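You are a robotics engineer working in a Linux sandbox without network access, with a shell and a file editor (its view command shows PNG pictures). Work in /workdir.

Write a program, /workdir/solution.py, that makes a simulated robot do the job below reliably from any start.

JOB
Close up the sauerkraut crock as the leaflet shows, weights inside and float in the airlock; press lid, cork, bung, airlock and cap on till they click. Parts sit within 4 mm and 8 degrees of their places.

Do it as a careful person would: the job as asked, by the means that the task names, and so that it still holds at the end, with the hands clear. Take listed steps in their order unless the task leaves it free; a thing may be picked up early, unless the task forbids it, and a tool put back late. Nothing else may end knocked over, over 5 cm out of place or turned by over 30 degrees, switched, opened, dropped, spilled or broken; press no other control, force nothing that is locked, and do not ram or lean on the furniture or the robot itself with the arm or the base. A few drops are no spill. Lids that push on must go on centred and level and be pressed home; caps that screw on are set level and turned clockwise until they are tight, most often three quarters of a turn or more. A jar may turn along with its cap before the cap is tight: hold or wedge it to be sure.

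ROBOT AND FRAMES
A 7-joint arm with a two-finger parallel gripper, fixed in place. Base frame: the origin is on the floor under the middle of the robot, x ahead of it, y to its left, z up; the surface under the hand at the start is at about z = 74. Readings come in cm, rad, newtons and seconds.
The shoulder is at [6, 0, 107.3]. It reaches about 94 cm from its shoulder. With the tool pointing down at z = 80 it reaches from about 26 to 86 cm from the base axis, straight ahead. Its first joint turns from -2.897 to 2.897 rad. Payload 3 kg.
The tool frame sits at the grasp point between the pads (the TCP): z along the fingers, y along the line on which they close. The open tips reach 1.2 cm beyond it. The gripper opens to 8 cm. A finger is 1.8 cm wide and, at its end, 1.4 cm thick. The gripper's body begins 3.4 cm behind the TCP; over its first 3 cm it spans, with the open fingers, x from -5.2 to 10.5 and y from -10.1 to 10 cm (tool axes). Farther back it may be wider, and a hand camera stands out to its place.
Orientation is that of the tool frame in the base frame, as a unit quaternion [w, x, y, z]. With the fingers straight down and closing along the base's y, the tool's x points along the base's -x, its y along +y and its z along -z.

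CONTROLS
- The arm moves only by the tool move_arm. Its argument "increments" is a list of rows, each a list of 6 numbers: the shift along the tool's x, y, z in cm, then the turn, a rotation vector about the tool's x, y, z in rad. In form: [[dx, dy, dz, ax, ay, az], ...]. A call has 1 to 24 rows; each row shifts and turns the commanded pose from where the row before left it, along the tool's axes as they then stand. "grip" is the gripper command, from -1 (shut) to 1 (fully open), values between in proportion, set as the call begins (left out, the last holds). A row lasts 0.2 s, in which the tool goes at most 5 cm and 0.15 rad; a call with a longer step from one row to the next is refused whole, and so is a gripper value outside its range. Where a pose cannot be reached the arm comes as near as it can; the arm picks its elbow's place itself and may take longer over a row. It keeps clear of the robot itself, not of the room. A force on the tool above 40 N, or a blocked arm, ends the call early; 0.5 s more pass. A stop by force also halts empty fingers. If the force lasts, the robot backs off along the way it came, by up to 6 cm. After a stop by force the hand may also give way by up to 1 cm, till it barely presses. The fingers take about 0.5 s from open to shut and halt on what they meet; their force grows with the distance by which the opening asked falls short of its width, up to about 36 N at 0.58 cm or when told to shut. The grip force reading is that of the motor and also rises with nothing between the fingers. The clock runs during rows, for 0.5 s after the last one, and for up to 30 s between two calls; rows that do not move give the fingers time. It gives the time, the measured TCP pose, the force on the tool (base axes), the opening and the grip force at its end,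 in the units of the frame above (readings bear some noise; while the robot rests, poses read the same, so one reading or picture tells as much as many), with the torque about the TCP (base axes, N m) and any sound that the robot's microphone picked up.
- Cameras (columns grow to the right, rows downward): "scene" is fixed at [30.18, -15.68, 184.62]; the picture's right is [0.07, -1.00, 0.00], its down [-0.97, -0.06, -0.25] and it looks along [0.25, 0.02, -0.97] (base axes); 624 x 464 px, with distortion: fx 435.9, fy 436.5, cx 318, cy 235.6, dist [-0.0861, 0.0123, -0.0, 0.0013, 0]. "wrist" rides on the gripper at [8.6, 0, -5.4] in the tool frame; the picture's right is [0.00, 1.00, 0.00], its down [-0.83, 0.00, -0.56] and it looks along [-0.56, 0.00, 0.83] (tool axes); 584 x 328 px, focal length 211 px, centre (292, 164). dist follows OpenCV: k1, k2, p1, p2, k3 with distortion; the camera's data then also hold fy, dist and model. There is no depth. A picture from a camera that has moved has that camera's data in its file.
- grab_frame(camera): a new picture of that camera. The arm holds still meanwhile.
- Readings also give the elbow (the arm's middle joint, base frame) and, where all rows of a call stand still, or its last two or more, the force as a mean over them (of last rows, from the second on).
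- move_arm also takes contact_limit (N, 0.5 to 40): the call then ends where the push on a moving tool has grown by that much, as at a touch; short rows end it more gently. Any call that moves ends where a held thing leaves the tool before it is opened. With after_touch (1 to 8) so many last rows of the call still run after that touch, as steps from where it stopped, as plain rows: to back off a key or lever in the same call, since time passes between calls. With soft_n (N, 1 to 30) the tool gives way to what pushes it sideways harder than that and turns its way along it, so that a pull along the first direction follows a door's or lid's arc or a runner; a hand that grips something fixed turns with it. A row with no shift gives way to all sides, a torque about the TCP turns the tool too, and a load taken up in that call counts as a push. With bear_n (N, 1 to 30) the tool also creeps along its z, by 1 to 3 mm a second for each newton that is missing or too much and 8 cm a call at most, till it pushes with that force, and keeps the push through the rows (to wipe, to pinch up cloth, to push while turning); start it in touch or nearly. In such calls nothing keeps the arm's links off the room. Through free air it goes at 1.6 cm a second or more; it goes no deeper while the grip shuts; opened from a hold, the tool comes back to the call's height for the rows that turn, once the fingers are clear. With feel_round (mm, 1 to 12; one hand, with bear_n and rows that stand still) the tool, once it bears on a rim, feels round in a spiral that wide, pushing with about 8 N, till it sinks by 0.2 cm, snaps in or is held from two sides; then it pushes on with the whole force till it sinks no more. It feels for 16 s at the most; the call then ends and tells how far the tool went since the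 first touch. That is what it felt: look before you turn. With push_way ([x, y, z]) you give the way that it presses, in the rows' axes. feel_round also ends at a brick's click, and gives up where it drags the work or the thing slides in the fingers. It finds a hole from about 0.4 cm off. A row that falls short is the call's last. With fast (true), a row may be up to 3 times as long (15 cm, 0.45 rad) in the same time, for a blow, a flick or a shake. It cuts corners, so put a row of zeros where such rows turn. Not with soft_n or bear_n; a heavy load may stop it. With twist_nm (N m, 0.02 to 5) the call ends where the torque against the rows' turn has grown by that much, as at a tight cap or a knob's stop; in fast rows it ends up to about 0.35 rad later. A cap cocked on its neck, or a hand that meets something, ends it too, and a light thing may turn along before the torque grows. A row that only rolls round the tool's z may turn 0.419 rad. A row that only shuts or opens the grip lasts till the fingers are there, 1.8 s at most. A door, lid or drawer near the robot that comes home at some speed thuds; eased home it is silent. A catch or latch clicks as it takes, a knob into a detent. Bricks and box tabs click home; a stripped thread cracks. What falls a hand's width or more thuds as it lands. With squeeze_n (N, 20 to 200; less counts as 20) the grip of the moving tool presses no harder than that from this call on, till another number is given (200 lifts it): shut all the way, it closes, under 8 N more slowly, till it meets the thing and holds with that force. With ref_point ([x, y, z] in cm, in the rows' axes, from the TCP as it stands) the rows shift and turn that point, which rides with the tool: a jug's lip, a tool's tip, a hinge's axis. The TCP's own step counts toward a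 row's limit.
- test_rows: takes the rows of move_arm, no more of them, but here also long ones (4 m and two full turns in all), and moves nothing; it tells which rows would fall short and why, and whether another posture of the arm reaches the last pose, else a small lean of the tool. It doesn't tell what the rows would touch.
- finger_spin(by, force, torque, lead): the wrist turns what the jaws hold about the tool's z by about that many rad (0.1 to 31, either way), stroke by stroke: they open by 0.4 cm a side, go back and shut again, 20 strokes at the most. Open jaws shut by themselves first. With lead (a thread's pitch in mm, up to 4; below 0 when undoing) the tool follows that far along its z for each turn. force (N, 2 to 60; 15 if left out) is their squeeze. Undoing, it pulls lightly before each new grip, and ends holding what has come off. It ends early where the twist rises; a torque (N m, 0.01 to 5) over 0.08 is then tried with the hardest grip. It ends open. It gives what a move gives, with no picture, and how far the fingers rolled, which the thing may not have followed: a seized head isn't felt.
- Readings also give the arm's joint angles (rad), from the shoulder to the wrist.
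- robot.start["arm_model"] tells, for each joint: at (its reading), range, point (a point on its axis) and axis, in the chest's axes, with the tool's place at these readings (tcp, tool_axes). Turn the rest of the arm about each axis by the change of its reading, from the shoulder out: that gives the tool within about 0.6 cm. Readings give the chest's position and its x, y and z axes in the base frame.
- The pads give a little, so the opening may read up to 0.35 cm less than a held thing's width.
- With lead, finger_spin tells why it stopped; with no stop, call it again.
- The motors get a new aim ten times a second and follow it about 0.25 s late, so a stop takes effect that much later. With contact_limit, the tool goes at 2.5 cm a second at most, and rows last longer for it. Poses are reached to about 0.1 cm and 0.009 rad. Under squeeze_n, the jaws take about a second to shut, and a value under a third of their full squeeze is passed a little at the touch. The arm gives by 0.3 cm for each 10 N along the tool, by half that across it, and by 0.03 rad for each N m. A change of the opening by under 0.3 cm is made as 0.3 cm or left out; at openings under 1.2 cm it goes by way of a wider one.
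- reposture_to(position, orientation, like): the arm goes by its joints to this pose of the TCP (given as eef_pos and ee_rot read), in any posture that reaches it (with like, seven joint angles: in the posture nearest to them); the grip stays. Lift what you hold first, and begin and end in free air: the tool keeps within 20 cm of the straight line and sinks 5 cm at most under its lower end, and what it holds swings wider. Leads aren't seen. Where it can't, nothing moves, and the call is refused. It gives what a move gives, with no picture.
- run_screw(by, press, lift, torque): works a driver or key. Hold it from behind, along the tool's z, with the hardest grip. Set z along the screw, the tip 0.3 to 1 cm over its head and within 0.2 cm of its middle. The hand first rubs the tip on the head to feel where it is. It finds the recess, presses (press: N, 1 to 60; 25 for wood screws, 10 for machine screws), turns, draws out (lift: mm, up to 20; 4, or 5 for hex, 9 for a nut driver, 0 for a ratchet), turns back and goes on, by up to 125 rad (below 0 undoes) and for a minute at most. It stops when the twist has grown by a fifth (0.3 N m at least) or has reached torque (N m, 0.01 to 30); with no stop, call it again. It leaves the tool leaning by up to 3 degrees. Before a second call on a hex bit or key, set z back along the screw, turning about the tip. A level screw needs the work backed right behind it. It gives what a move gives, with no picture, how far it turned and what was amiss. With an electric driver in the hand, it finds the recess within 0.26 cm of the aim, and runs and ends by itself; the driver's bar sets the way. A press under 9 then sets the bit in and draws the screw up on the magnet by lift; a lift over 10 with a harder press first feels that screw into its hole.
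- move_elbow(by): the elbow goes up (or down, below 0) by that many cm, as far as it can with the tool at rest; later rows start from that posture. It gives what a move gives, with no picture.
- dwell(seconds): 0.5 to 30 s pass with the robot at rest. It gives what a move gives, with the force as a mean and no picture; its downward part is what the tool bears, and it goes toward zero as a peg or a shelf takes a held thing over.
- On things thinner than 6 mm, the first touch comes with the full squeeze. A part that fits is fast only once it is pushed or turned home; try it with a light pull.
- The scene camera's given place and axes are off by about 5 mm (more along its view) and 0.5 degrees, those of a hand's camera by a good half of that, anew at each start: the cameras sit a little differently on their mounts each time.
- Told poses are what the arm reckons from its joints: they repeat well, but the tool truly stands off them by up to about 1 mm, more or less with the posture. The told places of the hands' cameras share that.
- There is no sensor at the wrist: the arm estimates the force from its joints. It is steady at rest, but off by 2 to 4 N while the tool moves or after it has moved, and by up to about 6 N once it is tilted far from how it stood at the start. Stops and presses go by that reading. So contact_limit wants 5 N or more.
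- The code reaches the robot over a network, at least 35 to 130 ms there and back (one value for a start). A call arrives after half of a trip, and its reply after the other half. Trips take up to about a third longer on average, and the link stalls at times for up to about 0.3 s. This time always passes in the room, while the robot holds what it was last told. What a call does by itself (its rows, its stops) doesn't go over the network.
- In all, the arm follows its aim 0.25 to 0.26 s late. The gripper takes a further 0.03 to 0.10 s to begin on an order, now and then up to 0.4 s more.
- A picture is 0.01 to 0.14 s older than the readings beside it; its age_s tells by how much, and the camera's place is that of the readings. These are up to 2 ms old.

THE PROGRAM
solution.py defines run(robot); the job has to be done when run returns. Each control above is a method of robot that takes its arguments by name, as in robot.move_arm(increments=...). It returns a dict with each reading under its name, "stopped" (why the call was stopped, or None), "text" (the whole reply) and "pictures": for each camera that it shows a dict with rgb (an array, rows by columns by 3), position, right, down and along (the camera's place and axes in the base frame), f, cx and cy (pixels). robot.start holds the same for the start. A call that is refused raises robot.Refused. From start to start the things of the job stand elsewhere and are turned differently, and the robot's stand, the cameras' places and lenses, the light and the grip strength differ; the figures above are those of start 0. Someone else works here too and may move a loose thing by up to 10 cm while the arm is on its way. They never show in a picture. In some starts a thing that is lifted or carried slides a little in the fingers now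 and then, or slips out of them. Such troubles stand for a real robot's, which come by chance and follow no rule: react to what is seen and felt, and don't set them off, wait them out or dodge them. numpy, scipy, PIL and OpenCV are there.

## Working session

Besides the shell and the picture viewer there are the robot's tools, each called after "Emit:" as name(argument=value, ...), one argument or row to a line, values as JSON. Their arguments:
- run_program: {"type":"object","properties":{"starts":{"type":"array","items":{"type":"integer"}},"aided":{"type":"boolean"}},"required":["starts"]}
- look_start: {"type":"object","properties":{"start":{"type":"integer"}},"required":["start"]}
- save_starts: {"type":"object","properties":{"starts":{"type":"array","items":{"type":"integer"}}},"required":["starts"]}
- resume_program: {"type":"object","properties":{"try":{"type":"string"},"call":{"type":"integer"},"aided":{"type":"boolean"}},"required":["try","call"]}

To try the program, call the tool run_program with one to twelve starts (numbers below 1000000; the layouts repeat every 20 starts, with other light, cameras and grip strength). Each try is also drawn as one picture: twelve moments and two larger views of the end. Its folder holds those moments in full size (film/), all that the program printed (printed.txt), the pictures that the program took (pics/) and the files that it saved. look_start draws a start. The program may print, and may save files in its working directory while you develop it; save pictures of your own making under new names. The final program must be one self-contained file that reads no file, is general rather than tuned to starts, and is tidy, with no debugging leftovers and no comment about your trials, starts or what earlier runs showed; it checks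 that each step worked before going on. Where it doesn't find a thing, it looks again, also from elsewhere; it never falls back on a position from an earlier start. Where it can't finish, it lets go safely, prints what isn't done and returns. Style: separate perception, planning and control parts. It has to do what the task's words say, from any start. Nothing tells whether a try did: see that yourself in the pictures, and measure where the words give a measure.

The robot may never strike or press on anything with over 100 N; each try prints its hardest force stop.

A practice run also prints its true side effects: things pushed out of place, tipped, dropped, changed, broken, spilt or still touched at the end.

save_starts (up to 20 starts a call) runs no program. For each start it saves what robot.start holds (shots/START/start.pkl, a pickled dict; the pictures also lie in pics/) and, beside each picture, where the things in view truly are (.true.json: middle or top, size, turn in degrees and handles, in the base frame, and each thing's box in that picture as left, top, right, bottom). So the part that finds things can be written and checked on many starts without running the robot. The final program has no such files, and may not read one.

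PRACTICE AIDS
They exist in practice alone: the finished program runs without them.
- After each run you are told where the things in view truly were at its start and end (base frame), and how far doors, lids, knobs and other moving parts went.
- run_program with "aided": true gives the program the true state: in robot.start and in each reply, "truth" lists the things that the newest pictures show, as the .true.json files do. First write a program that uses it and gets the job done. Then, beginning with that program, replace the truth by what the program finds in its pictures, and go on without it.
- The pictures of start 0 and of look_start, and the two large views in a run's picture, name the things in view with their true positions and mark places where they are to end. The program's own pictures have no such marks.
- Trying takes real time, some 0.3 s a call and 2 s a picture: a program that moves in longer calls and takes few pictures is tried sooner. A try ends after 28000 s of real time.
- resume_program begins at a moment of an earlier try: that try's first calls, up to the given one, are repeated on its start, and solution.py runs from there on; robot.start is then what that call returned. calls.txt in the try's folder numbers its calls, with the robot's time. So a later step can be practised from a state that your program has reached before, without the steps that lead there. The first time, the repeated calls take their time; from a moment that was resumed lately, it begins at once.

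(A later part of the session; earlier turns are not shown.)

```bash
cd /workdir && cat src/45_plan.py src/50_arm.py
```

```text
CARRYING_HEIGHT = 7.0
STROKE = 4.0


def box_distances(boxes, points):
    """Signed distance from each box to the nearest of the points."""
    if not len(points):
        return np.full(len(boxes), 9.0)
    out = np.abs(points[None] - boxes.mean(axis=1)[:, None]) - (boxes[:, 1] - boxes[:, 0])[:, None] / 2
    return (norm(np.maximum(out, 0), axis=2) + np.minimum(out.max(axis=2), 0)).min(axis=1)


def headroom(tool, load):
    """How high over the table the lowest point of the hand or its load is."""
    points = hand_corners(6.0).reshape(-1, 3)
    return apply(tool, points if load is None else np.vstack([points, load.points]))[:, 2].min() - TABLE


class Room:
    """The free space round some things. Past the table's edge there may be a wall."""

    def __init__(self, things, table, shoulder):
        self.tree = cKDTree(np.vstack([np.zeros((1, 3))] + [thing.points for thing in things]))
        self.table, self.shoulder = table, shoulder

    def gaps(self, tool, opening):
        """The gaps from the fingers to the things, and from the hand's body to the things or the table."""
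        near = self.tree.data[self.tree.query_ball_point(apply(tool, (0, 0, -7)), 16)]
        gaps = box_distances(hand_boxes(opening), apply(inv(tool), near))
        lowest = apply(tool, hand_corners(opening)[FINGER_BOXES:])[..., 2].min()
        return gaps[:FINGER_BOXES].min(), min(gaps[FINGER_BOXES:].min(), lowest - TABLE)

    def arm_gap(self, balls):
        """The gap from the forearm and the wrist to the things, the table and what lies past its edge."""
        free = np.minimum(self.tree.query(balls, distance_upper_bound=20)[0], balls[:, 2] - TABLE)
        inside = np.maximum(depth_within(self.table, balls) + 3, 56 - norm((balls - self.shoulder)[:, :2], axis=1))
        return (np.minimum(free, inside) - BALL_RADII).min()

    def load_gap(self, tool, load):
        return np.inf if load is None else self.tree.query(apply(tool, load.points[::5]))[0].min()

    def transit_gap(self, tool, balls, opening, load):
        return min(*self.gaps(tool, opening), self.arm_gap(balls), self.load_gap(tool, load), headroom(tool, load) / 2)


def crowding(gap, least, ample):
    """The cost of a gap: none if it is ample, infinite under the least."""
    return np.inf if gap < least else 2.5 * (max(ample - gap, 0) / (ample - least)) ** 2


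def travel(a, b):
    return 0.12 * np.abs(a - b).sum(axis=-1)


def in_steps(stops, step):
    """Postures along the straight ways between the stops, no joint turning more than step at a time."""
    counts = [int(np.abs(b - a).max() / step) + 2 for a, b in zip(stops, stops[1:])]
    return np.vstack([np.linspace(a, b, count)[1:] for a, b, count in zip(stops, stops[1:], counts)])


# The hand comes in at high in that posture and goes on by hover to goal.
Way = collections.namedtuple("Way", "cost posture high hover goal")
Pick = collections.namedtuple("Pick", "cost grasp way")


class Planner:
    """Chooses grasps, ways and viewpoints for the scene as it is known."""

    def __init__(self, kinematics, camera, scene):
        self.kin, self.camera, self.scene = kinematics, camera, scene

    def room(self, *without):
        return Room(self.scene.others(*without), self.scene.table, self.kin.shoulder)

    def drawn_in(self, tool, reach=74.0):
        """The pose shifted level toward the shoulder till its wrist is within that reach."""
        wrist = apply(tool, -21 * Z) - self.kin.shoulder
        out = norm(wrist[:2])
        return shifted(tool, -level(heading(wrist)) * max(out - np.sqrt(max(reach ** 2 - wrist[2] ** 2, 0)), 0))

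    def raised(self, tool, load=None):
        """The pose lifted till the hand and its load would pass over the crock."""
        crock = self.scene.things["crock"].shape if "crock" in self.scene.things else SHAPES["crock"]
        return self.drawn_in(shifted(tool, max(crock.height + 3.5 - headroom(tool, load), 2.0) * Z))

    def carrying(self, tool, opening):
        """The pose from which the load is carried off: low, so that it can't fall far, if there is room."""
        low = self.drawn_in(shifted(tool, max(CARRYING_HEIGHT - headroom(tool, self.scene.load), 0) * Z))
        _, costs = self.free_poses([low, between(tool, low, 0.5)], opening, 1.8)
        return low if np.isfinite(costs).all() else self.raised(tool, self.scene.load)

    def ways(self, goals, hovers, openings, room, load=None):
        """For each goal the way there; its cost is infinite where it is blocked or out of reach."""
        highs = [self.raised(hover, load) for hover in hovers]
        costs, q = np.zeros(len(goals)), self.kin.seeds(np.array(goals))
        for poses, share in ((goals, 1.0), (hovers, 0.5), (highs, 0.2)):
            for i in np.flatnonzero(np.isfinite(costs)):
                fingers, body = room.gaps(poses[i], openings[i])
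                costs[i] += share * (crowding(fingers, 0.05, 0.3 if load else 1.2) + crowding(body, 0.4, 2.0))
            left = np.flatnonzero(np.isfinite(costs))
            if len(left):
                q[left], strain = self.kin.inverse([poses[i] for i in left], q[left])
                crowded = [crowding(room.arm_gap(balls), 0.0, 4.0) for balls in self.kin.balls(q[left])]
                costs[left] += share * (strain + crowded)
        return [Way(*each) for each in zip(costs, q, highs, hovers, goals)]

    def picks(self, name, thing, posture):
        """The grasps that the hand can get to, the best first. It comes in along its fingers, where
        the camera shows the part, or else straight down."""
        picks, room = [], self.room(name)
        least = min(room.load_gap(np.eye(4), thing) - 0.1, 0.5)
        for thorough, from_above in ((False, False), (True, False), (True, True)):
            options = [grasp for grasp in grasps(thing, thorough)
                       if room.load_gap(grasp.tool, Thing(thing.kind, grasp.held)) > least]
            goals = [grasp.tool for grasp in options]
            hovers = [shifted(goal, 5 * Z) if from_above else goal @ pose(-6 * Z) for goal in goals]
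            ways = self.ways(goals, hovers, [grasp.opening for grasp in options], room) if options else []
            picks += [Pick(grasp.cost + way.cost + from_above + travel(way.posture, posture), grasp, way)
                      for grasp, way in zip(options, ways) if np.isfinite(way.cost)]
            if any(pick.cost < 4 for pick in picks):
                break
        return sorted(picks, key=lambda pick: pick.cost)

    def set_downs(self, name, load, places, opening, height):
        """The ways to bring a load, given in the hand's frame, down from that height to each place."""
        goals = [place @ inv(load.pose) for place in places]
        hovers = [shifted(goal, height * Z) for goal in goals]
        return self.ways(goals, hovers, [opening] * len(goals), self.room(name), load)

    def fitting(self, name, load, width, posture, spins=SPINS):
        """The best way to fit the load in the crock, and how far it is then turned on its seat."""
        crock = self.scene.things["crock"]
        spins = [0.0] if name == "second weight" else spins
        places = [shifted(self.scene.seat(name, spin), FALLS.get(name, 0.0) * Z) for spin in spins]
        ways = self.set_downs(name, load, places, width + SLACK, entry_depth(name) + 1.0)
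        costs = np.array([way.cost + travel(way.posture, posture) for way in ways])
        if name == "first weight":
            opposite = [shifted(way.goal, 2 * (crock.middle - way.goal[:3, 3]) * [1, 1, 0]) for way in ways]
            costs += self.kin.inverse(opposite)[1]
        if name == "lid":
            costs += [1.5 * max(place[:3, 0] @ unit(crock.middle - self.kin.shoulder) + 0.3, 0) for place in places]
        best = costs.argmin()
        return ways[best]._replace(cost=costs[best]), spins[best]

    def direct_pick(self, name, picks):
        """The pick from which the part is best fitted at once, with the cost of both; or None."""
        best, tried = None, set()
        for pick in picks:
            if pick.grasp.style is None or pick.grasp.style in tried or (best and pick.cost >= best.cost):
                continue
            tried.add(pick.grasp.style)
            load = Thing(kind_of(name), pick.grasp.held)
            cost = pick.cost + self.fitting(name, load, pick.grasp.width, pick.way.posture)[0].cost
            if cost < (best.cost if best else np.inf):
                best = pick._replace(cost=cost)
        return best

    def free_spots(self, name, near):
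        """Places on the table within easy reach and far from other things, the best first."""
        spots = np.array([self.kin.shoulder * [1, 1, 0] + out * level(azimuth) + TABLE * Z
                          for out in (42, 48, 54, 60, 66) for azimuth in np.arange(-60, 100, 6) * DEG])
        free = np.minimum(self.room(name).tree.query(spots)[0], depth_within(self.scene.table, spots))
        from_crock = norm((spots - self.scene.things["crock"].middle)[:, :2], axis=1)
        costs = (np.maximum(14 - free, 0) / 3 + np.maximum(28 - from_crock, 0) / 4
                 + np.abs(norm((spots - self.kin.shoulder)[:, :2], axis=1) - 54) / 12 + norm(spots - near, axis=1) / 60)
        return [spots[i] for i in np.argsort(costs) if free[i] > SHAPES[kind_of(name)].reach + 3]

    def lay_downs(self, name, load, taken, opening, posture):
        """Good ways to lay a load on a free spot as it was taken, or on its side if it stood on its head;
        each with the part as it will lie."""
        for spot in self.free_spots(name, taken.middle)[:8:2]:
            there = taken.moved(pose(spot - taken.middle)).at_rest(TABLE)
            if there.is_upturned:
                short_of_level = (4 if there.kind == "cap" else 12) * DEG
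                there = Thing(there.kind, pose(spot) @ LYING[there.kind]).turned(short_of_level, Y)
                there = there.moved(pose((TABLE - there.points[:, 2].min()) * Z))
            places = [there.turned(spin) for spin in SPINS]
            ways = self.set_downs(name, load, [place.pose for place in places], opening, 2.0)
            facing = np.array([place.pose[:3, 2] @ unit((spot - self.kin.shoulder) * [1, 1, 0]) for place in places])
            costs = [way.cost + travel(way.posture, posture) for way in ways] + 1.5 * facing
            yield from ((ways[i], places[i]) for i in np.argsort(costs)[:2] if np.isfinite(costs[i]))

    def parking(self, name, picks):
        """A pick and a way to lay the part down where it can be taken as it is fitted; or None."""
        for pick in picks[:12:3]:
            load = Thing(kind_of(name), pick.grasp.held)
            for way, place in self.lay_downs(name, load, load.moved(pick.grasp.tool), pick.grasp.opening,
                                             pick.way.posture):
                if self.direct_pick(name, self.picks(name, place.at_rest(TABLE), way.posture)):
                    return pick, way
        return None

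    def stroke(self, name, posture):
        """For a part that lies crosswise near the end of the arm's reach: the best way to set the shut
        fingertips on or past its crest, and the pose to draw them to so that it rolls nearer. Else None."""
        part = self.scene.things[name]
        across, outward = unit(np.cross(Z, part.pose[:3, 2])), (part.middle - self.kin.shoulder) * [1, 1, 0]
        if not part.lies or norm(outward) < 76 or abs(across @ unit(outward)) < 0.5:
            return None
        across *= np.sign(across @ outward)
        strokes, gains, radius = [], [], GRIPS[part.kind][0] / 2
        for past, share, yaw, pitch, flip in itertools.product(
                np.arange(-1, 4) * 0.2 * radius, (0.45, 0.6), heading(outward) + np.array([-0.3, 0, 0.3]),
                np.arange(24, 46, 3) * DEG, (0, np.pi)):
            crest = apply(part.pose, share * part.shape.height * Z) + radius * Z
            edge = crest + past * across - (0.3 + 0.4 * max(past, 0)) * Z
            strokes.append([pose(edge - pull * across, tool_axes(yaw, pitch - 0.03 * pull))
                            @ pose(-FINGERTIP_EDGE, rot(flip * Z)) for pull in (0, STROKE)])
            gains.append(past + min(abs(np.sin(yaw - heading(across))), 0.4))
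        starts, ends = (self.ways(tools, [shifted(tool, 2 * Z) for tool in tools], [0.0] * len(tools), self.room(name))
                        for tools in zip(*strokes))
        costs = [start.cost + end.cost + travel(start.posture, posture) - 3 * gain
                 for start, end, gain in zip(starts, ends, gains)]
        best = np.argmin(costs)
        return (starts[best], ends[best].goal) if np.isfinite(costs[best]) else None

    def gets_harder(self, name, posture):
        """Whether a part will be hard to get at once the parts before it are on the crock, and is no harder now."""
        def best(planner):
            return min([pick.cost for pick in planner.picks(name, self.scene.things[name], posture)] + [np.inf])

        later = best(Planner(self.kin, self.camera, self.scene.foreseen(name)))
        return later > 6 and best(self) <= later + 0.5

    def thumb_press(self, name, opening, posture):
        """The best way to set the fingertips on a part's top from above."""
        part, room = self.scene.things[name], self.room("crock", name)
        top = apply(part.pose, part.shape.height * Z)
        goals = [pose(top + tip_reach(R, 0.0, -Z) * Z, R) for R in map(tool_axes, SPINS[::2])]
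        ways = self.ways(goals, [shifted(goal, 1.5 * Z) for goal in goals], [opening] * len(goals), room)
        return min(ways, key=lambda way: way.cost + travel(way.posture, posture))

    def free_poses(self, tools, opening, gap):
        """Postures for poses in free air, and their cost, which is infinite with less than that gap."""
        room, (q, costs) = self.room(), self.kin.inverse(tools)
        for i, balls in enumerate(self.kin.balls(q)):
            if np.isfinite(costs[i]):
                costs[i] += crowding(room.transit_gap(tools[i], balls, opening, self.scene.load), gap, 2 * gap)
        return q, costs

    def viewpoint(self, name, thing, distance, opening, posture, used=()):
        """A posture that shows a thing well, steeply from above and from no side used before; or None."""
        azimuth, mount = heading(thing.middle - self.kin.shoulder), self.camera.mount
        rays = [(side, -0.15, 1) for side in ((0, -0.85, 0.85) if self.scene.load else (0,))]
        tools = []
        for ray, yaw, pitch in itertools.product(rays, np.arange(-3, 5) * 0.6, (-0.7, -0.45, -0.2, 0.05, 0.3)):
            R = tool_axes(azimuth + yaw, pitch)
            tools.append(pose(thing.middle - R @ apply(mount, distance * unit(ray)), R))
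        q, costs = self.free_poses(tools, opening, 2.5)
        for i in np.flatnonzero(np.isfinite(costs)):
            sight = Sight(self.camera, tools[i], opening)
            back = sight.eye - thing.middle
            costs[i] += (travel(q[i], posture) + 2 * angle_between(back, Z) ** 2
                         + 8 * (1 - sight.share_shown(thing, self.scene.in_the_way(name, tools[i])))
                         + sum(12 * max(0.5 - angle_between(back, eye - thing.middle), 0) for eye in used))
        return q[costs.argmin()] if np.isfinite(costs.min()) else None

    def station(self, out, azimuth, height, pitch, opening):
        """The posture that holds the camera at that place round the shoulder, or None if it isn't safe."""
        R = tool_axes(azimuth, pitch)
        eye = self.kin.shoulder * [1, 1, 0] + out * level(azimuth) + (TABLE + height) * Z
        q, costs = self.free_poses([pose(eye - R @ self.camera.mount[:3, 3], R)], opening, 2.0)
        return q[0] if np.isfinite(costs[0]) else None

    def route(self, start, end, opening):
        """Postures in short steps from start to end: straight, or else up and drawn in on the way."""
        room, tried = self.room(), []
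        for shares, rise, reach in (((), 0, 0), ((0.5,), 8, 66), ((0.1, 0.9), 8, 60), ((0,), 18, 70),
                                    ((0, 0.5, 1), 16, 50)):
            stops = [start + share * (end - start) for share in shares]
            if stops:
                tools = [self.drawn_in(shifted(tool, rise * Z), reach) for tool in self.kin.forward(np.array(stops))[0]]
                stops = list(self.kin.inverse(tools, stops)[0])
            stops = [start] + stops + [end]
            q = in_steps(stops, 0.06)
            gaps = [room.transit_gap(tool, balls, opening, self.scene.load)
                    for tool, balls in zip(self.kin.forward(q)[0], self.kin.balls(q))]
            tried.append((min(gaps), in_steps(stops, 0.9)))
            if min(gaps) > min(3.0, gaps[0] - 0.3, gaps[-1] - 0.3):
                break
        return max(tried, key=lambda each: each[0])[1]


# ======================================================================================
# Control
# ======================================================================================


class Setback(Exception):
    """A step went wrong and is to be tried anew."""


class Impasse(Exception):
    """The job can't be finished."""


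def tool_pose(reading):
    return pose(reading["eef_pos"], Rotation.from_quat(np.roll(reading["ee_rot"], -1)).as_matrix())


class Arm:
    """The arm, its gripper and its camera."""

    STILL = [0.0] * 6

    def __init__(self, robot):
        self.robot, self.lost_below, self.has_clicked = robot, 0.0, False
        self.note(robot.start)
        self.camera = Camera(robot.start["pictures"]["wrist"], self.tool)

    @property
    def holds(self):
        return self.lost_below > 0

    def note(self, reply):
        """Takes in a reply's readings; tells whether the call was stopped."""
        self.tool, self.posture = tool_pose(reply), np.array(reply["joint angles"])
        self.opening = reply["gripper_width"]
        self.has_clicked |= any(line.startswith("heard") and ("snap" in line or "click" in line)
                                for line in reply["text"].splitlines())
        if self.holds and (self.opening < self.lost_below or "left the tool" in str(reply["stopped"])):
            self.lost_below = 0.0
            raise Setback("it slipped out of the fingers")
        return bool(reply["stopped"])

    def move(self, goal, step=2.5, **options):
        """Goes straight to a pose, by step cm a row; tells whether it got there unhindered."""
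        distance, angle = apart(self.tool, goal)
        left = int(max(distance / step, angle / 0.1)) + 1
        while left:
            poses = [between(self.tool, goal, k / left) for k in range(min(left, 24) + 1)]
            steps = [inv(a) @ b for a, b in zip(poses, poses[1:])]
            rows = [[float(v) for v in (*each[:3, 3], *rotvec(each[:3, :3]))] for each in steps]
            if self.note(self.robot.move_arm(increments=rows, **options)):
                return False
            left -= len(rows)
        return True

    def shift(self, by, step=2.5, **options):
        return self.move(shifted(self.tool, by), step, **options)

    def swing(self, tool, posture):
        """Goes by the joints to a pose in free air; tells whether it got there unhindered."""
        orientation = np.roll(Rotation.from_matrix(tool[:3, :3]).as_quat(), 1)
        try:
            return not self.note(self.robot.reposture_to(
                position=tool[:3, 3].tolist(), orientation=orientation.tolist(), like=posture.tolist()))
        except self.robot.Refused:
            return self.move(tool)

    def set_jaws(self, width, **options):
        self.note(self.robot.move_arm(increments=[self.STILL], grip=float(np.clip(width / 4 - 1, -1, 1)), **options))

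    def open(self, width):
        self.lost_below = 0.0
        self.set_jaws(width)

    def grasp(self, gently=False):
        """Shuts the jaws on a part. A gentle grip stays just under the part's width, since jaws that go
        on closing shoot a small tapered part away once it slips."""
        self.lost_below = 0.0
        self.set_jaws(0.0, squeeze_n=20 if gently else 200)
        width, asked = self.opening, 0.0
        if gently and width > 1.5:
            asked = width - 0.3
            self.set_jaws(asked)
        self.lost_below = asked + 0.3 * (width - asked) + 0.01

    def touch_down(self, depth):
        """Lowers the hand gently by at most depth; tells whether it met something. The force reading
        drifts, so a touch counts only if the next push gets no further."""
        goal, height = shifted(self.tool, -depth * Z), np.inf
        while not self.move(goal, 0.15, contact_limit=7):
            if height - self.tool[2, 3] < 0.15:
                return True
            height = self.tool[2, 3]
        return False

    def press(self, force, **options):
        """Bears straight down with that force."""
        down = (self.tool[:3, :3].T @ -Z).tolist()
        self.note(self.robot.move_arm(increments=[self.STILL] * 10, bear_n=force, push_way=down, **options))

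    def look(self):
        self.note(self.robot.dwell(seconds=0.5))
        rgb = self.robot.grab_frame(camera="wrist")["pictures"]["wrist"]["rgb"]
        return View(self.camera, self.tool, self.opening, rgb)
```

```bash
cd /workdir && cat src/20_view.py src/25_fit.py src/30_find.py
```

```text
# ======================================================================================
# Perception: pictures and edge fits
# ======================================================================================

OPPONENTS = np.array([[1 / 3, 1.3, 0], [1 / 3, -1.3, 0.9], [1 / 3, 0, -0.9]], np.float32)
BLACK_LEVEL = 15.0
FAINTEST_EDGE = 0.02


def sample(image, pixels):
    """The image's values at pixels (any shape ending in 2), interpolated."""
    flat = pixels.reshape(-1, 2).astype(np.float32)
    padded = np.resize(flat, (len(flat) // 512 + 1, 512, 2))
    values = cv2.remap(image, padded, None, cv2.INTER_LINEAR, borderMode=cv2.BORDER_REPLICATE)
    return values.reshape(-1, *image.shape[2:])[:len(flat)].reshape(pixels.shape[:-1] + image.shape[2:])


class Camera:
    """The hand's camera: its lens, and its pose in the tool frame."""

    def __init__(self, picture, tool):
        self.focal, self.centre = picture["f"], np.array([picture["cx"], picture["cy"]]) - 0.5
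        self.size = np.array(picture["rgb"].shape[1::-1])
        axes = Rotation.from_matrix(np.array([picture[axis] for axis in ("right", "down", "along")]).T)
        self.mount = inv(tool) @ pose(picture["position"], axes.as_matrix())


class Sight:
    """What the camera can see with the hand at some pose and opening."""

    def __init__(self, camera, tool, opening):
        self.camera, self.tool, self.opening = camera, tool, opening

    @property
    def pose(self):
        return self.tool @ self.camera.mount

    @property
    def eye(self):
        return self.pose[:3, 3]

    def pixel_size(self, point):
        return norm(point - self.eye) / self.camera.focal

    def project(self, points):
        local = apply(inv(self.pose), points)
        return self.camera.focal * local[..., :2] / np.maximum(local[..., 2:], 0.1) + self.camera.centre

    def frames(self, pixels):
        return np.all((pixels > 3) & (pixels < self.camera.size - 4), axis=-1)

    def shows(self, points, others):
        """Which points lie in the picture, behind neither a finger nor one of the other things."""
        eye = self.camera.mount[:3, 3]
        way = apply(inv(self.tool), points) - eye
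        shown = self.frames(self.project(points))
        for box in hand_boxes(self.opening)[:FINGER_BOXES]:
            ends = (box + [[-0.1], [0.1]] - eye) / (way[..., None, :] + 1e-9)
            enter, leave = ends.min(axis=-2).max(axis=-1), ends.max(axis=-2).min(axis=-1)
            shown &= (enter > leave) | (enter > 1) | (leave < 0)
        for other in others:
            shown[shown] = ~other.hides(points[shown], self.eye)
        return shown

    def share_shown(self, thing, others):
        return self.shows(thing.samples(60), others).mean()


class View(Sight):
    """A picture, with the pose and the opening of the hand that took it."""

    def __init__(self, camera, tool, opening, rgb):
        super().__init__(camera, tool, opening)
        self.rgb = cv2.GaussianBlur(np.asarray(rgb, np.float32), (0, 0), 0.7) + BLACK_LEVEL
        self.colour = np.log(self.rgb) @ OPPONENTS
        self.grain = self.edge_directions()

    def edge_directions(self):
        """For each pixel the edge's normal as cosine and sine of twice its angle, times its strength."""
        smooth = cv2.GaussianBlur(self.colour, (0, 0), 0.6)
        dx, dy = (cv2.Sobel(smooth, -1, *order, scale=1 / 8) for order in ((1, 0), (0, 1)))
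        xx, yy, xy = (dx * dx).sum(2), (dy * dy).sum(2), (dx * dy).sum(2)
        return np.dstack([xx - yy, 2 * xy]) / (xx + yy + 0.04 ** 2)[..., None]

    def past_fingers(self):
        """A mask of the pixels that no finger covers."""
        mask = np.ones(self.rgb.shape[:2], np.float32)
        for box in hand_boxes(self.opening)[:FINGER_BOXES]:
            corners = self.project(apply(self.tool, box_corners(*(box + [[-0.15], [0.15]]).T)))
            cv2.fillConvexPoly(mask, cv2.convexHull(np.round(corners).astype(np.int32)), 0)
        return mask

    def normals(self, points, tangents):
        """Pixels of edge points, and the edge's normal in the picture at each."""
        pixels = self.project(points)
        along = unit(self.project(points + 0.01 * tangents) - pixels)
        return pixels, np.stack([-along[:, 1], along[:, 0]], axis=1)

    def agreement(self, points, tangents, offsets):
        """For each offset, how well the shifted edge points lie along edges of the picture, summed."""
        nx, ny = self.normals(points, tangents)[1].T
        found = sample(self.grain, self.project(points + offsets[:, None]))
        return found[..., 0] @ (nx * nx - ny * ny) + found[..., 1] @ (2 * nx * ny)

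    def nearest_edges(self, pixels, normals, reach):
        """How far along each normal the likeliest edge lies, and its contrast."""
        steps = np.arange(-reach - 1, reach + 1.01, 0.5)
        line = pixels[:, None] + steps[:, None] * normals[:, None]
        beside = normals[:, None, ::-1] * [1, -1]
        profile = sum(sample(self.rgb, line + side * beside) for side in (-1, 0, 1))
        change = (profile[:, 2:] - profile[:, :-2]) / profile.mean(axis=1, keepdims=True)
        slope, steps = norm(change @ OPPONENTS, axis=2), steps[2:-2]
        before, here, after = slope[:, :-2], slope[:, 1:-1], slope[:, 2:]
        peaks = here * ((here >= after) & (here > before))
        best = np.arange(len(peaks)), (np.sqrt(peaks) * np.exp(-(steps / reach) ** 2)).argmax(axis=1)
        fine = (before - after)[best] / ((before + after - 2 * here)[best] - 1e-9)
        return steps[best[1]] + np.clip(fine / 4, -0.25, 0.25), peaks[best]

    def edge_terms(self, points, tangents, reach, axes, pivot):
        """For edge points: the way to the edges seen, its weight, and how a shift along the axes, a turn
        about the pivot and a swelling would move the points toward them."""
        pixels, normals = self.normals(points, tangents)
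        gaps, contrast = self.nearest_edges(pixels, normals, reach)
        local = apply(inv(self.pose), points)
        pull = np.c_[normals, -np.sum(normals * local[:, :2], axis=1) / local[:, 2]] / local[:, 2:]
        pull = self.camera.focal * pull @ self.pose[:3, :3].T
        weights = np.clip(contrast / FAINTEST_EDGE - 0.7, 0, 3) / 3
        swelling = np.sum(pull * (points - pivot), axis=1)
        return gaps, weights, np.c_[pull @ axes, np.cross(points - pivot, pull) @ axes, swelling]


def robust_step(terms, tolerance, spread, so_far, size_doubt=0.0):
    """The change of six pose numbers that closes the gaps, against their prior spread. The thing may
    look larger or smaller than its model by about the share size_doubt."""
    gaps, weights, slopes = (np.concatenate(part) for part in zip(*terms))
    slopes, step = slopes * np.r_[spread, size_doubt], np.zeros(7)
    strayed = np.r_[so_far / np.maximum(spread, 1e-9), 0]
    for _ in range(6):
        trust = weights / (1 + ((gaps - slopes @ step) / tolerance) ** 2)
        step = np.linalg.solve((slopes.T * trust) @ slopes + np.eye(7), (slopes.T * trust) @ gaps - strayed)
    return step[:6] * spread


def calibrate(camera, views):
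    """Corrects the camera's place on the hand by where the views show the fingers."""
    edges = [(apply(v.tool, p), t @ v.tool[:3, :3].T) for v in views for p, t in [finger_edges(v.opening)]]
    offsets = grid((1.2, 0.1), (0.9, 0.1), (1.2, 0.1))
    fits = sum(v.agreement(p[::2], t[::2], offsets @ v.tool[:3, :3].T) for v, (p, t) in zip(views[:3], edges))
    told, change = camera.mount, np.r_[offsets[fits.argmax()], 0, 0, 0]
    spread = np.array([0.4, 0.4, 0.4, 0.005, 0.005, 0.005])
    for reach in (4, 3, 2, 2, 0):
        camera.mount = inv(displacement(change, np.eye(3), np.zeros(3))) @ told
        if reach:
            terms = [v.edge_terms(p, t, reach, v.tool[:3, :3], v.tool[:3, 3]) for v, (p, t) in zip(views, edges)]
            change += robust_step(terms, reach / 3, spread, change)



# How far a pose may be off: shifts along and turns about three axes.
ON_TABLE = np.array([2.0, 2.0, 0.0, 0.0, 0.0, 0.5])
UNMOVED = np.array([0.15, 0.15, 0.05, 0.0, 0.0, 0.01])
IN_HAND = np.array([0.08, 0.04, 0.12, 0.004, 0.015, 0.008])
ON_SEAT = np.array([0.3, 0.3, 0.1, 0.02, 0.02, 0.1])
# Bevels make small parts look larger or smaller than their models, by about this share.
SIZE_DOUBT = {"weight": 0.02, "cork": 0.06, "bung": 0.04, "float": 0.04, "cap": 0.03, "airlock": 0.02}
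OPEN_SHADE = 0.1  # a cup's open end is darker inside than this


def seen_edges(thing, view, others, spacing=2.5):
    """Points, about spacing pixels apart, on those edges of the thing that the view can show."""
    points, tangents = thing.edges(view.eye, spacing * view.pixel_size(thing.middle))
    shown = view.shows(points, others)
    return points[shown], tangents[shown]


def clearest(thing, views, others, most):
    """The views that show most of the thing, nearest first."""
    shares = np.array([view.share_shown(thing, others) for view in views])
    merit = shares ** 2 / np.array([view.pixel_size(thing.middle) for view in views])
    return [views[i] for i in np.argsort(-merit)[:most] if shares[i] > 0.3]


def scan(thing, views, others, shift, turn, axes=np.eye(3)):
    """The thing where its edges fit best, shifted along the first two axes by up to shift and turned
    about the third by up to turn."""
    step = 1.6 * min(view.pixel_size(thing.middle) for view in views)
    offsets = grid((shift, step), (shift, step), (0, 1)) @ axes.T
    best, best_fit = thing, -1.0
    for angle in grid((turn, min(0.2, 3 * step / thing.shape.reach)), (0, 1), (0, 1))[:, 0]:
        turned = thing.turned(angle, axes[:, 2])
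        edges = [seen_edges(turned, view, others, 3.5) for view in views]
        fits = sum((v.agreement(p, t, offsets) for v, (p, t) in zip(views, edges) if len(p)), np.zeros(len(offsets)))
        fits /= sum(len(p) for p, _ in edges) + 10
        if fits.max() > best_fit:
            best, best_fit = turned.moved(pose(offsets[fits.argmax()])), fits.max()
    return best


def refine(thing, views, others, spread=ON_TABLE, axes=np.eye(3), prior=None, reaches=(3, 2, 2)):
    """The thing drawn onto the edges in the views; spread is how far it may lie from prior."""
    prior = prior or thing
    for reach in reaches:
        edges = [(view, *seen_edges(thing, view, others)) for view in views]
        terms = [view.edge_terms(p, t, reach, axes, thing.middle) for view, p, t in edges if len(p)]
        if terms:
            turn = rotvec(thing.pose[:3, :3] @ prior.pose[:3, :3].T)
            so_far = np.r_[(thing.middle - prior.middle) @ axes, turn @ axes] * (spread > 0)
            step = robust_step(terms, reach / 3, spread, so_far, SIZE_DOUBT.get(thing.kind, 0.002))
            thing = thing.moved(displacement(step, axes, thing.middle))
    return thing


def support(thing, views, others):
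    """How well the views bear out the thing's edges, from about 0 to 1."""
    edges = [seen_edges(thing, view, others) for view in views]
    total = sum(v.agreement(p, t, np.zeros((1, 3)))[0] for v, (p, t) in zip(views, edges) if len(p))
    return total / (sum(len(p) for p, _ in edges) + 10)



def likelier(kept, moved, views, others):
    """The moved thing if the views clearly favour it, else the kept one."""
    count = sum(len(seen_edges(kept, view, others)[0]) for view in views)
    margin = 0.05 + 4 / (count + 10)
    return moved if support(moved, views, others) > support(kept, views, others) + margin else kept


def mouth_shade(thing, view, others, height):
    """How much darker a cup's end face at that height is inside its wall than on it; None if it isn't seen."""
    bore, radius = MOUTHS[thing.kind]
    centre, outward = apply(thing.pose, height * Z), thing.pose[:3, 2] * (1 if height else -1)
    wall, inside = (apply(thing.pose, ring_points(r, height, r / 5)[0]) for r in ((bore + radius) / 2, bore - 0.25))
    shown = view.shows(wall, others)
    if unit(view.eye - centre) @ outward < 0.35 or view.pixel_size(centre) > 0.16 or shown.mean() < 0.7:
        return None
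    wall, inside = (np.log(sample(view.rgb, view.project(ring[shown]))[:, 0]) for ring in (wall, inside))
    return np.percentile(wall - inside, 70)


def right_way_round(thing, views, others):
    """A cup as it is or end for end, as the newest view of one of its ends has it."""
    for view, height in itertools.product(reversed(views), (0.0, thing.shape.height)):
        shade = mouth_shade(thing, view, others, height)
        if shade is not None:
            return thing if (shade > OPEN_SHADE) == (height == 0) else thing.end_for_end()
    return thing


def match(thing, views, others, shift, turn):
    """A thing that rests about there, fitted to the views, and its support. Small parts are tried both
    ways round."""
    found = refine(scan(thing, views, others, shift, turn * thing.has_heading), views, others)
    if thing.kind in MOUTHS:
        found = right_way_round(found, views, others)
    elif thing.kind in SMALL and thing.lies:
        other = refine(scan(found.end_for_end(), views, others, 0.3, 0.3), views, others)
        found = max(found, other, key=lambda each: support(each, views, others))
    elif thing.kind in SMALL:
        other = refine(scan(thing.end_for_end(), views, others, shift, 0), views, others)
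        found = likelier(found, other, views, others)
    return found, support(found, views, others)

# ======================================================================================
# Perception: finding things on the table
# ======================================================================================

TABLE = 74.0
TABLE_SPREAD = np.array([0.15, 0.035, 0.05])

# The least support at which a thing counts as seen; weights and cork are faint against wood.
FAIR_SUPPORT = {"crock": 0.38, "half-weighted crock": 0.38, "closed crock": 0.38, "lid": 0.45, "plate": 0.45,
                "stand": 0.35, "weight": 0.27, "airlock": 0.38, "cap": 0.42, "bung": 0.45, "float": 0.45, "cork": 0.3}


def table_hue(views):
    """The commonest strong hue in the views."""
    hues = np.vstack([view.colour[::4, ::4, 1:].reshape(-1, 2) for view in views])
    counts, *borders = np.histogram2d(*hues.T, bins=100, range=[(-1, 1)] * 2, weights=np.sum(hues ** 2, axis=1))
    peak = np.unravel_index(ndimage.gaussian_filter(counts, 1.0).argmax(), counts.shape)
    rough = np.array([border[i] + 0.01 for border, i in zip(borders, peak)])
    return np.median(hues[norm(hues - rough, axis=1) < 0.08], axis=0)


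def table_colour(view, hue):
    """The table's colour in one view."""
    colours = view.colour[::4, ::4].reshape(-1, 3)
    alike = norm(colours[:, 1:] - hue, axis=1) < 0.06
    return np.r_[np.median(colours[alike if alike.any() else slice(None), 0]), hue]


def outline(thing, view):
    """The thing's convex outline in a view, in pixels."""
    points = thing.points
    ahead = apply(inv(view.pose), points)[:, 2] > 2
    return cv2.convexHull(np.round(view.project(points[ahead])).astype(np.int32)) if ahead.any() else None


class TopView:
    """A part of the table from above, put together from views."""

    CELL = 0.4

    def __init__(self, views, hue, middle, half_width):
        self.views, self.hue = views, hue
        steps = np.arange(-half_width, half_width, self.CELL)
        self.cells = box_corners(middle[0] + steps, middle[1] + steps, [TABLE]).reshape(len(steps), -1, 3)

    def layers(self, height, others):
        """For each view the colours against the table's at that height over the cells, and their weight."""
        points = self.cells + height * Z
        for view in self.views:
            free = view.past_fingers.copy()
            for hull in (outline(other, view) for other in others):
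                if hull is not None:
                    cv2.polylines(cv2.fillConvexPoly(free, hull, 0), [hull], True, 0, 3)
            pixels = view.project(points)
            weight = sample(free, pixels) * view.frames(pixels) / np.sum((points - view.eye) ** 2, axis=2) ** 2
            yield sample(view.colour, pixels) - table_colour(view, self.hue), weight

    def bare(self):
        """The cells at which some view shows the table's own colour."""
        shown = [(weight > 0) & (norm(colour[..., 1:] / TABLE_SPREAD[1:], axis=2) < 2.5)
                 for colour, weight in self.layers(0, [])]
        return ndimage.binary_opening(ndimage.binary_closing(np.any(shown, axis=0)), iterations=2)

    def blobs(self, thing, others, allowed, by_tint):
        """Places where a patch of the thing's size stands out, by the thing's tint or by any colour."""
        points = thing.points
        height = (0.85 if thing.kind == "crock" else 0.5) * (points[:, 2].max() - TABLE)
        tint = np.array(TINTS[thing.kind]) / TABLE_SPREAD
        total, weights = 0, 1e-15
        for colour, weight in self.layers(height, others):
            if by_tint:
                share = (colour / TABLE_SPREAD) @ tint / (tint @ tint)
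                share = np.clip(np.minimum(share, 3 - share), -0.5, 1.2)
            else:
                share = np.minimum(norm(colour / TABLE_SPREAD, axis=2) / 4, 1)
            total, weights = total + weight * share, weights + weight
        seen = (weights > 1e-12).astype(float)
        radius = np.sqrt(cv2.contourArea(hull_of(points)) / np.pi) / self.CELL
        inner, outer = (ndimage.gaussian_filter(total / weights, share * radius)
                        / (ndimage.gaussian_filter(seen, share * radius) + 0.1) for share in (0.55, 1.3))
        contrast = (inner - outer) * seen
        peaks = (contrast == ndimage.maximum_filter(contrast, int(2 * radius) | 1)) & (contrast > 0.04) & allowed
        return self.cells[peaks][np.argsort(-contrast[peaks])[:5]]


def hull_of(cells):
    return cv2.convexHull(cells[:, :2].astype(np.float32))[:, 0]


def depth_within(hull, points):
    """How far points lie inside a convex polygon (below 0 outside)."""
    along = unit(np.roll(hull, -1, axis=0) - hull)
    inward = along[:, ::-1] * [-1, 1]
    return (points[..., :2] @ inward.T - np.sum(hull * inward, axis=1)).min(axis=-1)


def find_table(top):
    """The outline of the largest stretch of bare table."""
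    labels, count = ndimage.label(top.bare())
    if not count:
        return None
    cells = top.cells[labels == np.bincount(labels[labels > 0]).argmax()]
    return cv2.approxPolyDP(hull_of(cells), 1.0, True)[:, 0]


def find_leaflet(top, shoulder):
    """The leaflet, by its straight foot with bare table ahead of it and beside it; or None."""
    bare, best_fit, best = top.bare().astype(np.float32), 0.6, None
    steps = np.arange(-64, 65) * top.CELL
    places = box_corners(steps, steps, [0]).reshape(len(steps), -1, 3)
    for yaw in np.arange(-np.pi, np.pi, 3 * DEG):
        deep, wide = places @ level(yaw), np.abs(places @ level(yaw + np.pi / 2))
        paper = (deep > 0) & (deep < 3) & (wide < 21)
        ahead, beside = (deep < 0) & (deep > -2) & (wide < 21), (np.abs(deep - 1) < 2) & (np.abs(wide - 22) < 1)
        kernel = 0.6 * ahead / ahead.sum() + 0.4 * beside / beside.sum() - paper / paper.sum()
        fits = cv2.filter2D(bare, -1, kernel, borderType=cv2.BORDER_CONSTANT)
        fits *= unit(top.cells - shoulder) @ level(yaw) > 0.4
        if fits.max() > best_fit:
            foot = top.cells.reshape(-1, 3)[fits.argmax()]
            best_fit, best = fits.max(), pose(foot + 9.65 * level(yaw), rot(yaw * Z)) @ RESTS["leaflet"][0]
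    return None if best is None else refine(Thing("leaflet", best), top.views, [], reaches=(5, 3))


def tint_fine(thing, views, others, hue):
    """What is taken off a thing's support where no view shows it in the colour of its kind. Glare can
    hide the colour of the large glazed parts, so their fine is small."""
    errors, wanted = [np.inf], np.array(TINTS[thing.kind])
    for view in views:
        points = thing.samples(150)
        local = apply(inv(thing.pose), points)
        in_mouth = (local[:, 2] < 0.01) & (norm(local[:, :2], axis=1) < MOUTHS.get(thing.kind, (0,))[0])
        points = points[view.shows(points, others + [thing]) & ~in_mouth]
        if len(points):
            pixels = view.project(0.85 * points + 0.15 * thing.middle)
            tint = np.median(sample(view.colour, pixels), axis=0) - table_colour(view, hue)
            errors.append(norm((tint - wanted) / (TABLE_SPREAD * [1.5, 1, 1] + 0.2 * np.abs(wanted))))
    return min(0.15 * max(min(errors) - 1.5, 0), 0.1 if thing.shape.reach > 5 else 1)


def candidates(kind, top, others, allowed):
    """Matches for a thing of that kind, the likeliest first, each with its support."""
    for by_tint, rest in itertools.product((True, False), RESTS[kind][:2]):
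        for place in top.blobs(Thing(kind, pose(TABLE * Z) @ rest), others, allowed, by_tint):
            thing = Thing(kind, pose(place) @ rest)
            views = clearest(thing, top.views, others, 3)
            if views:
                thing, fit = match(thing, views, others, 0.8 + 0.2 * thing.shape.reach, np.pi)
                yield thing, fit - tint_fine(thing, views, others, top.hue)


def find(kind, top, others, allowed):
    """The best match for a thing of that kind in the top view, or None."""
    best, best_fit = None, FAIR_SUPPORT[kind]
    for thing, fit in candidates(kind, top, others, allowed):
        if fit > best_fit:
            best, best_fit = thing, fit
        if fit > FAIR_SUPPORT[kind] + 0.15:
            break
    return best
```

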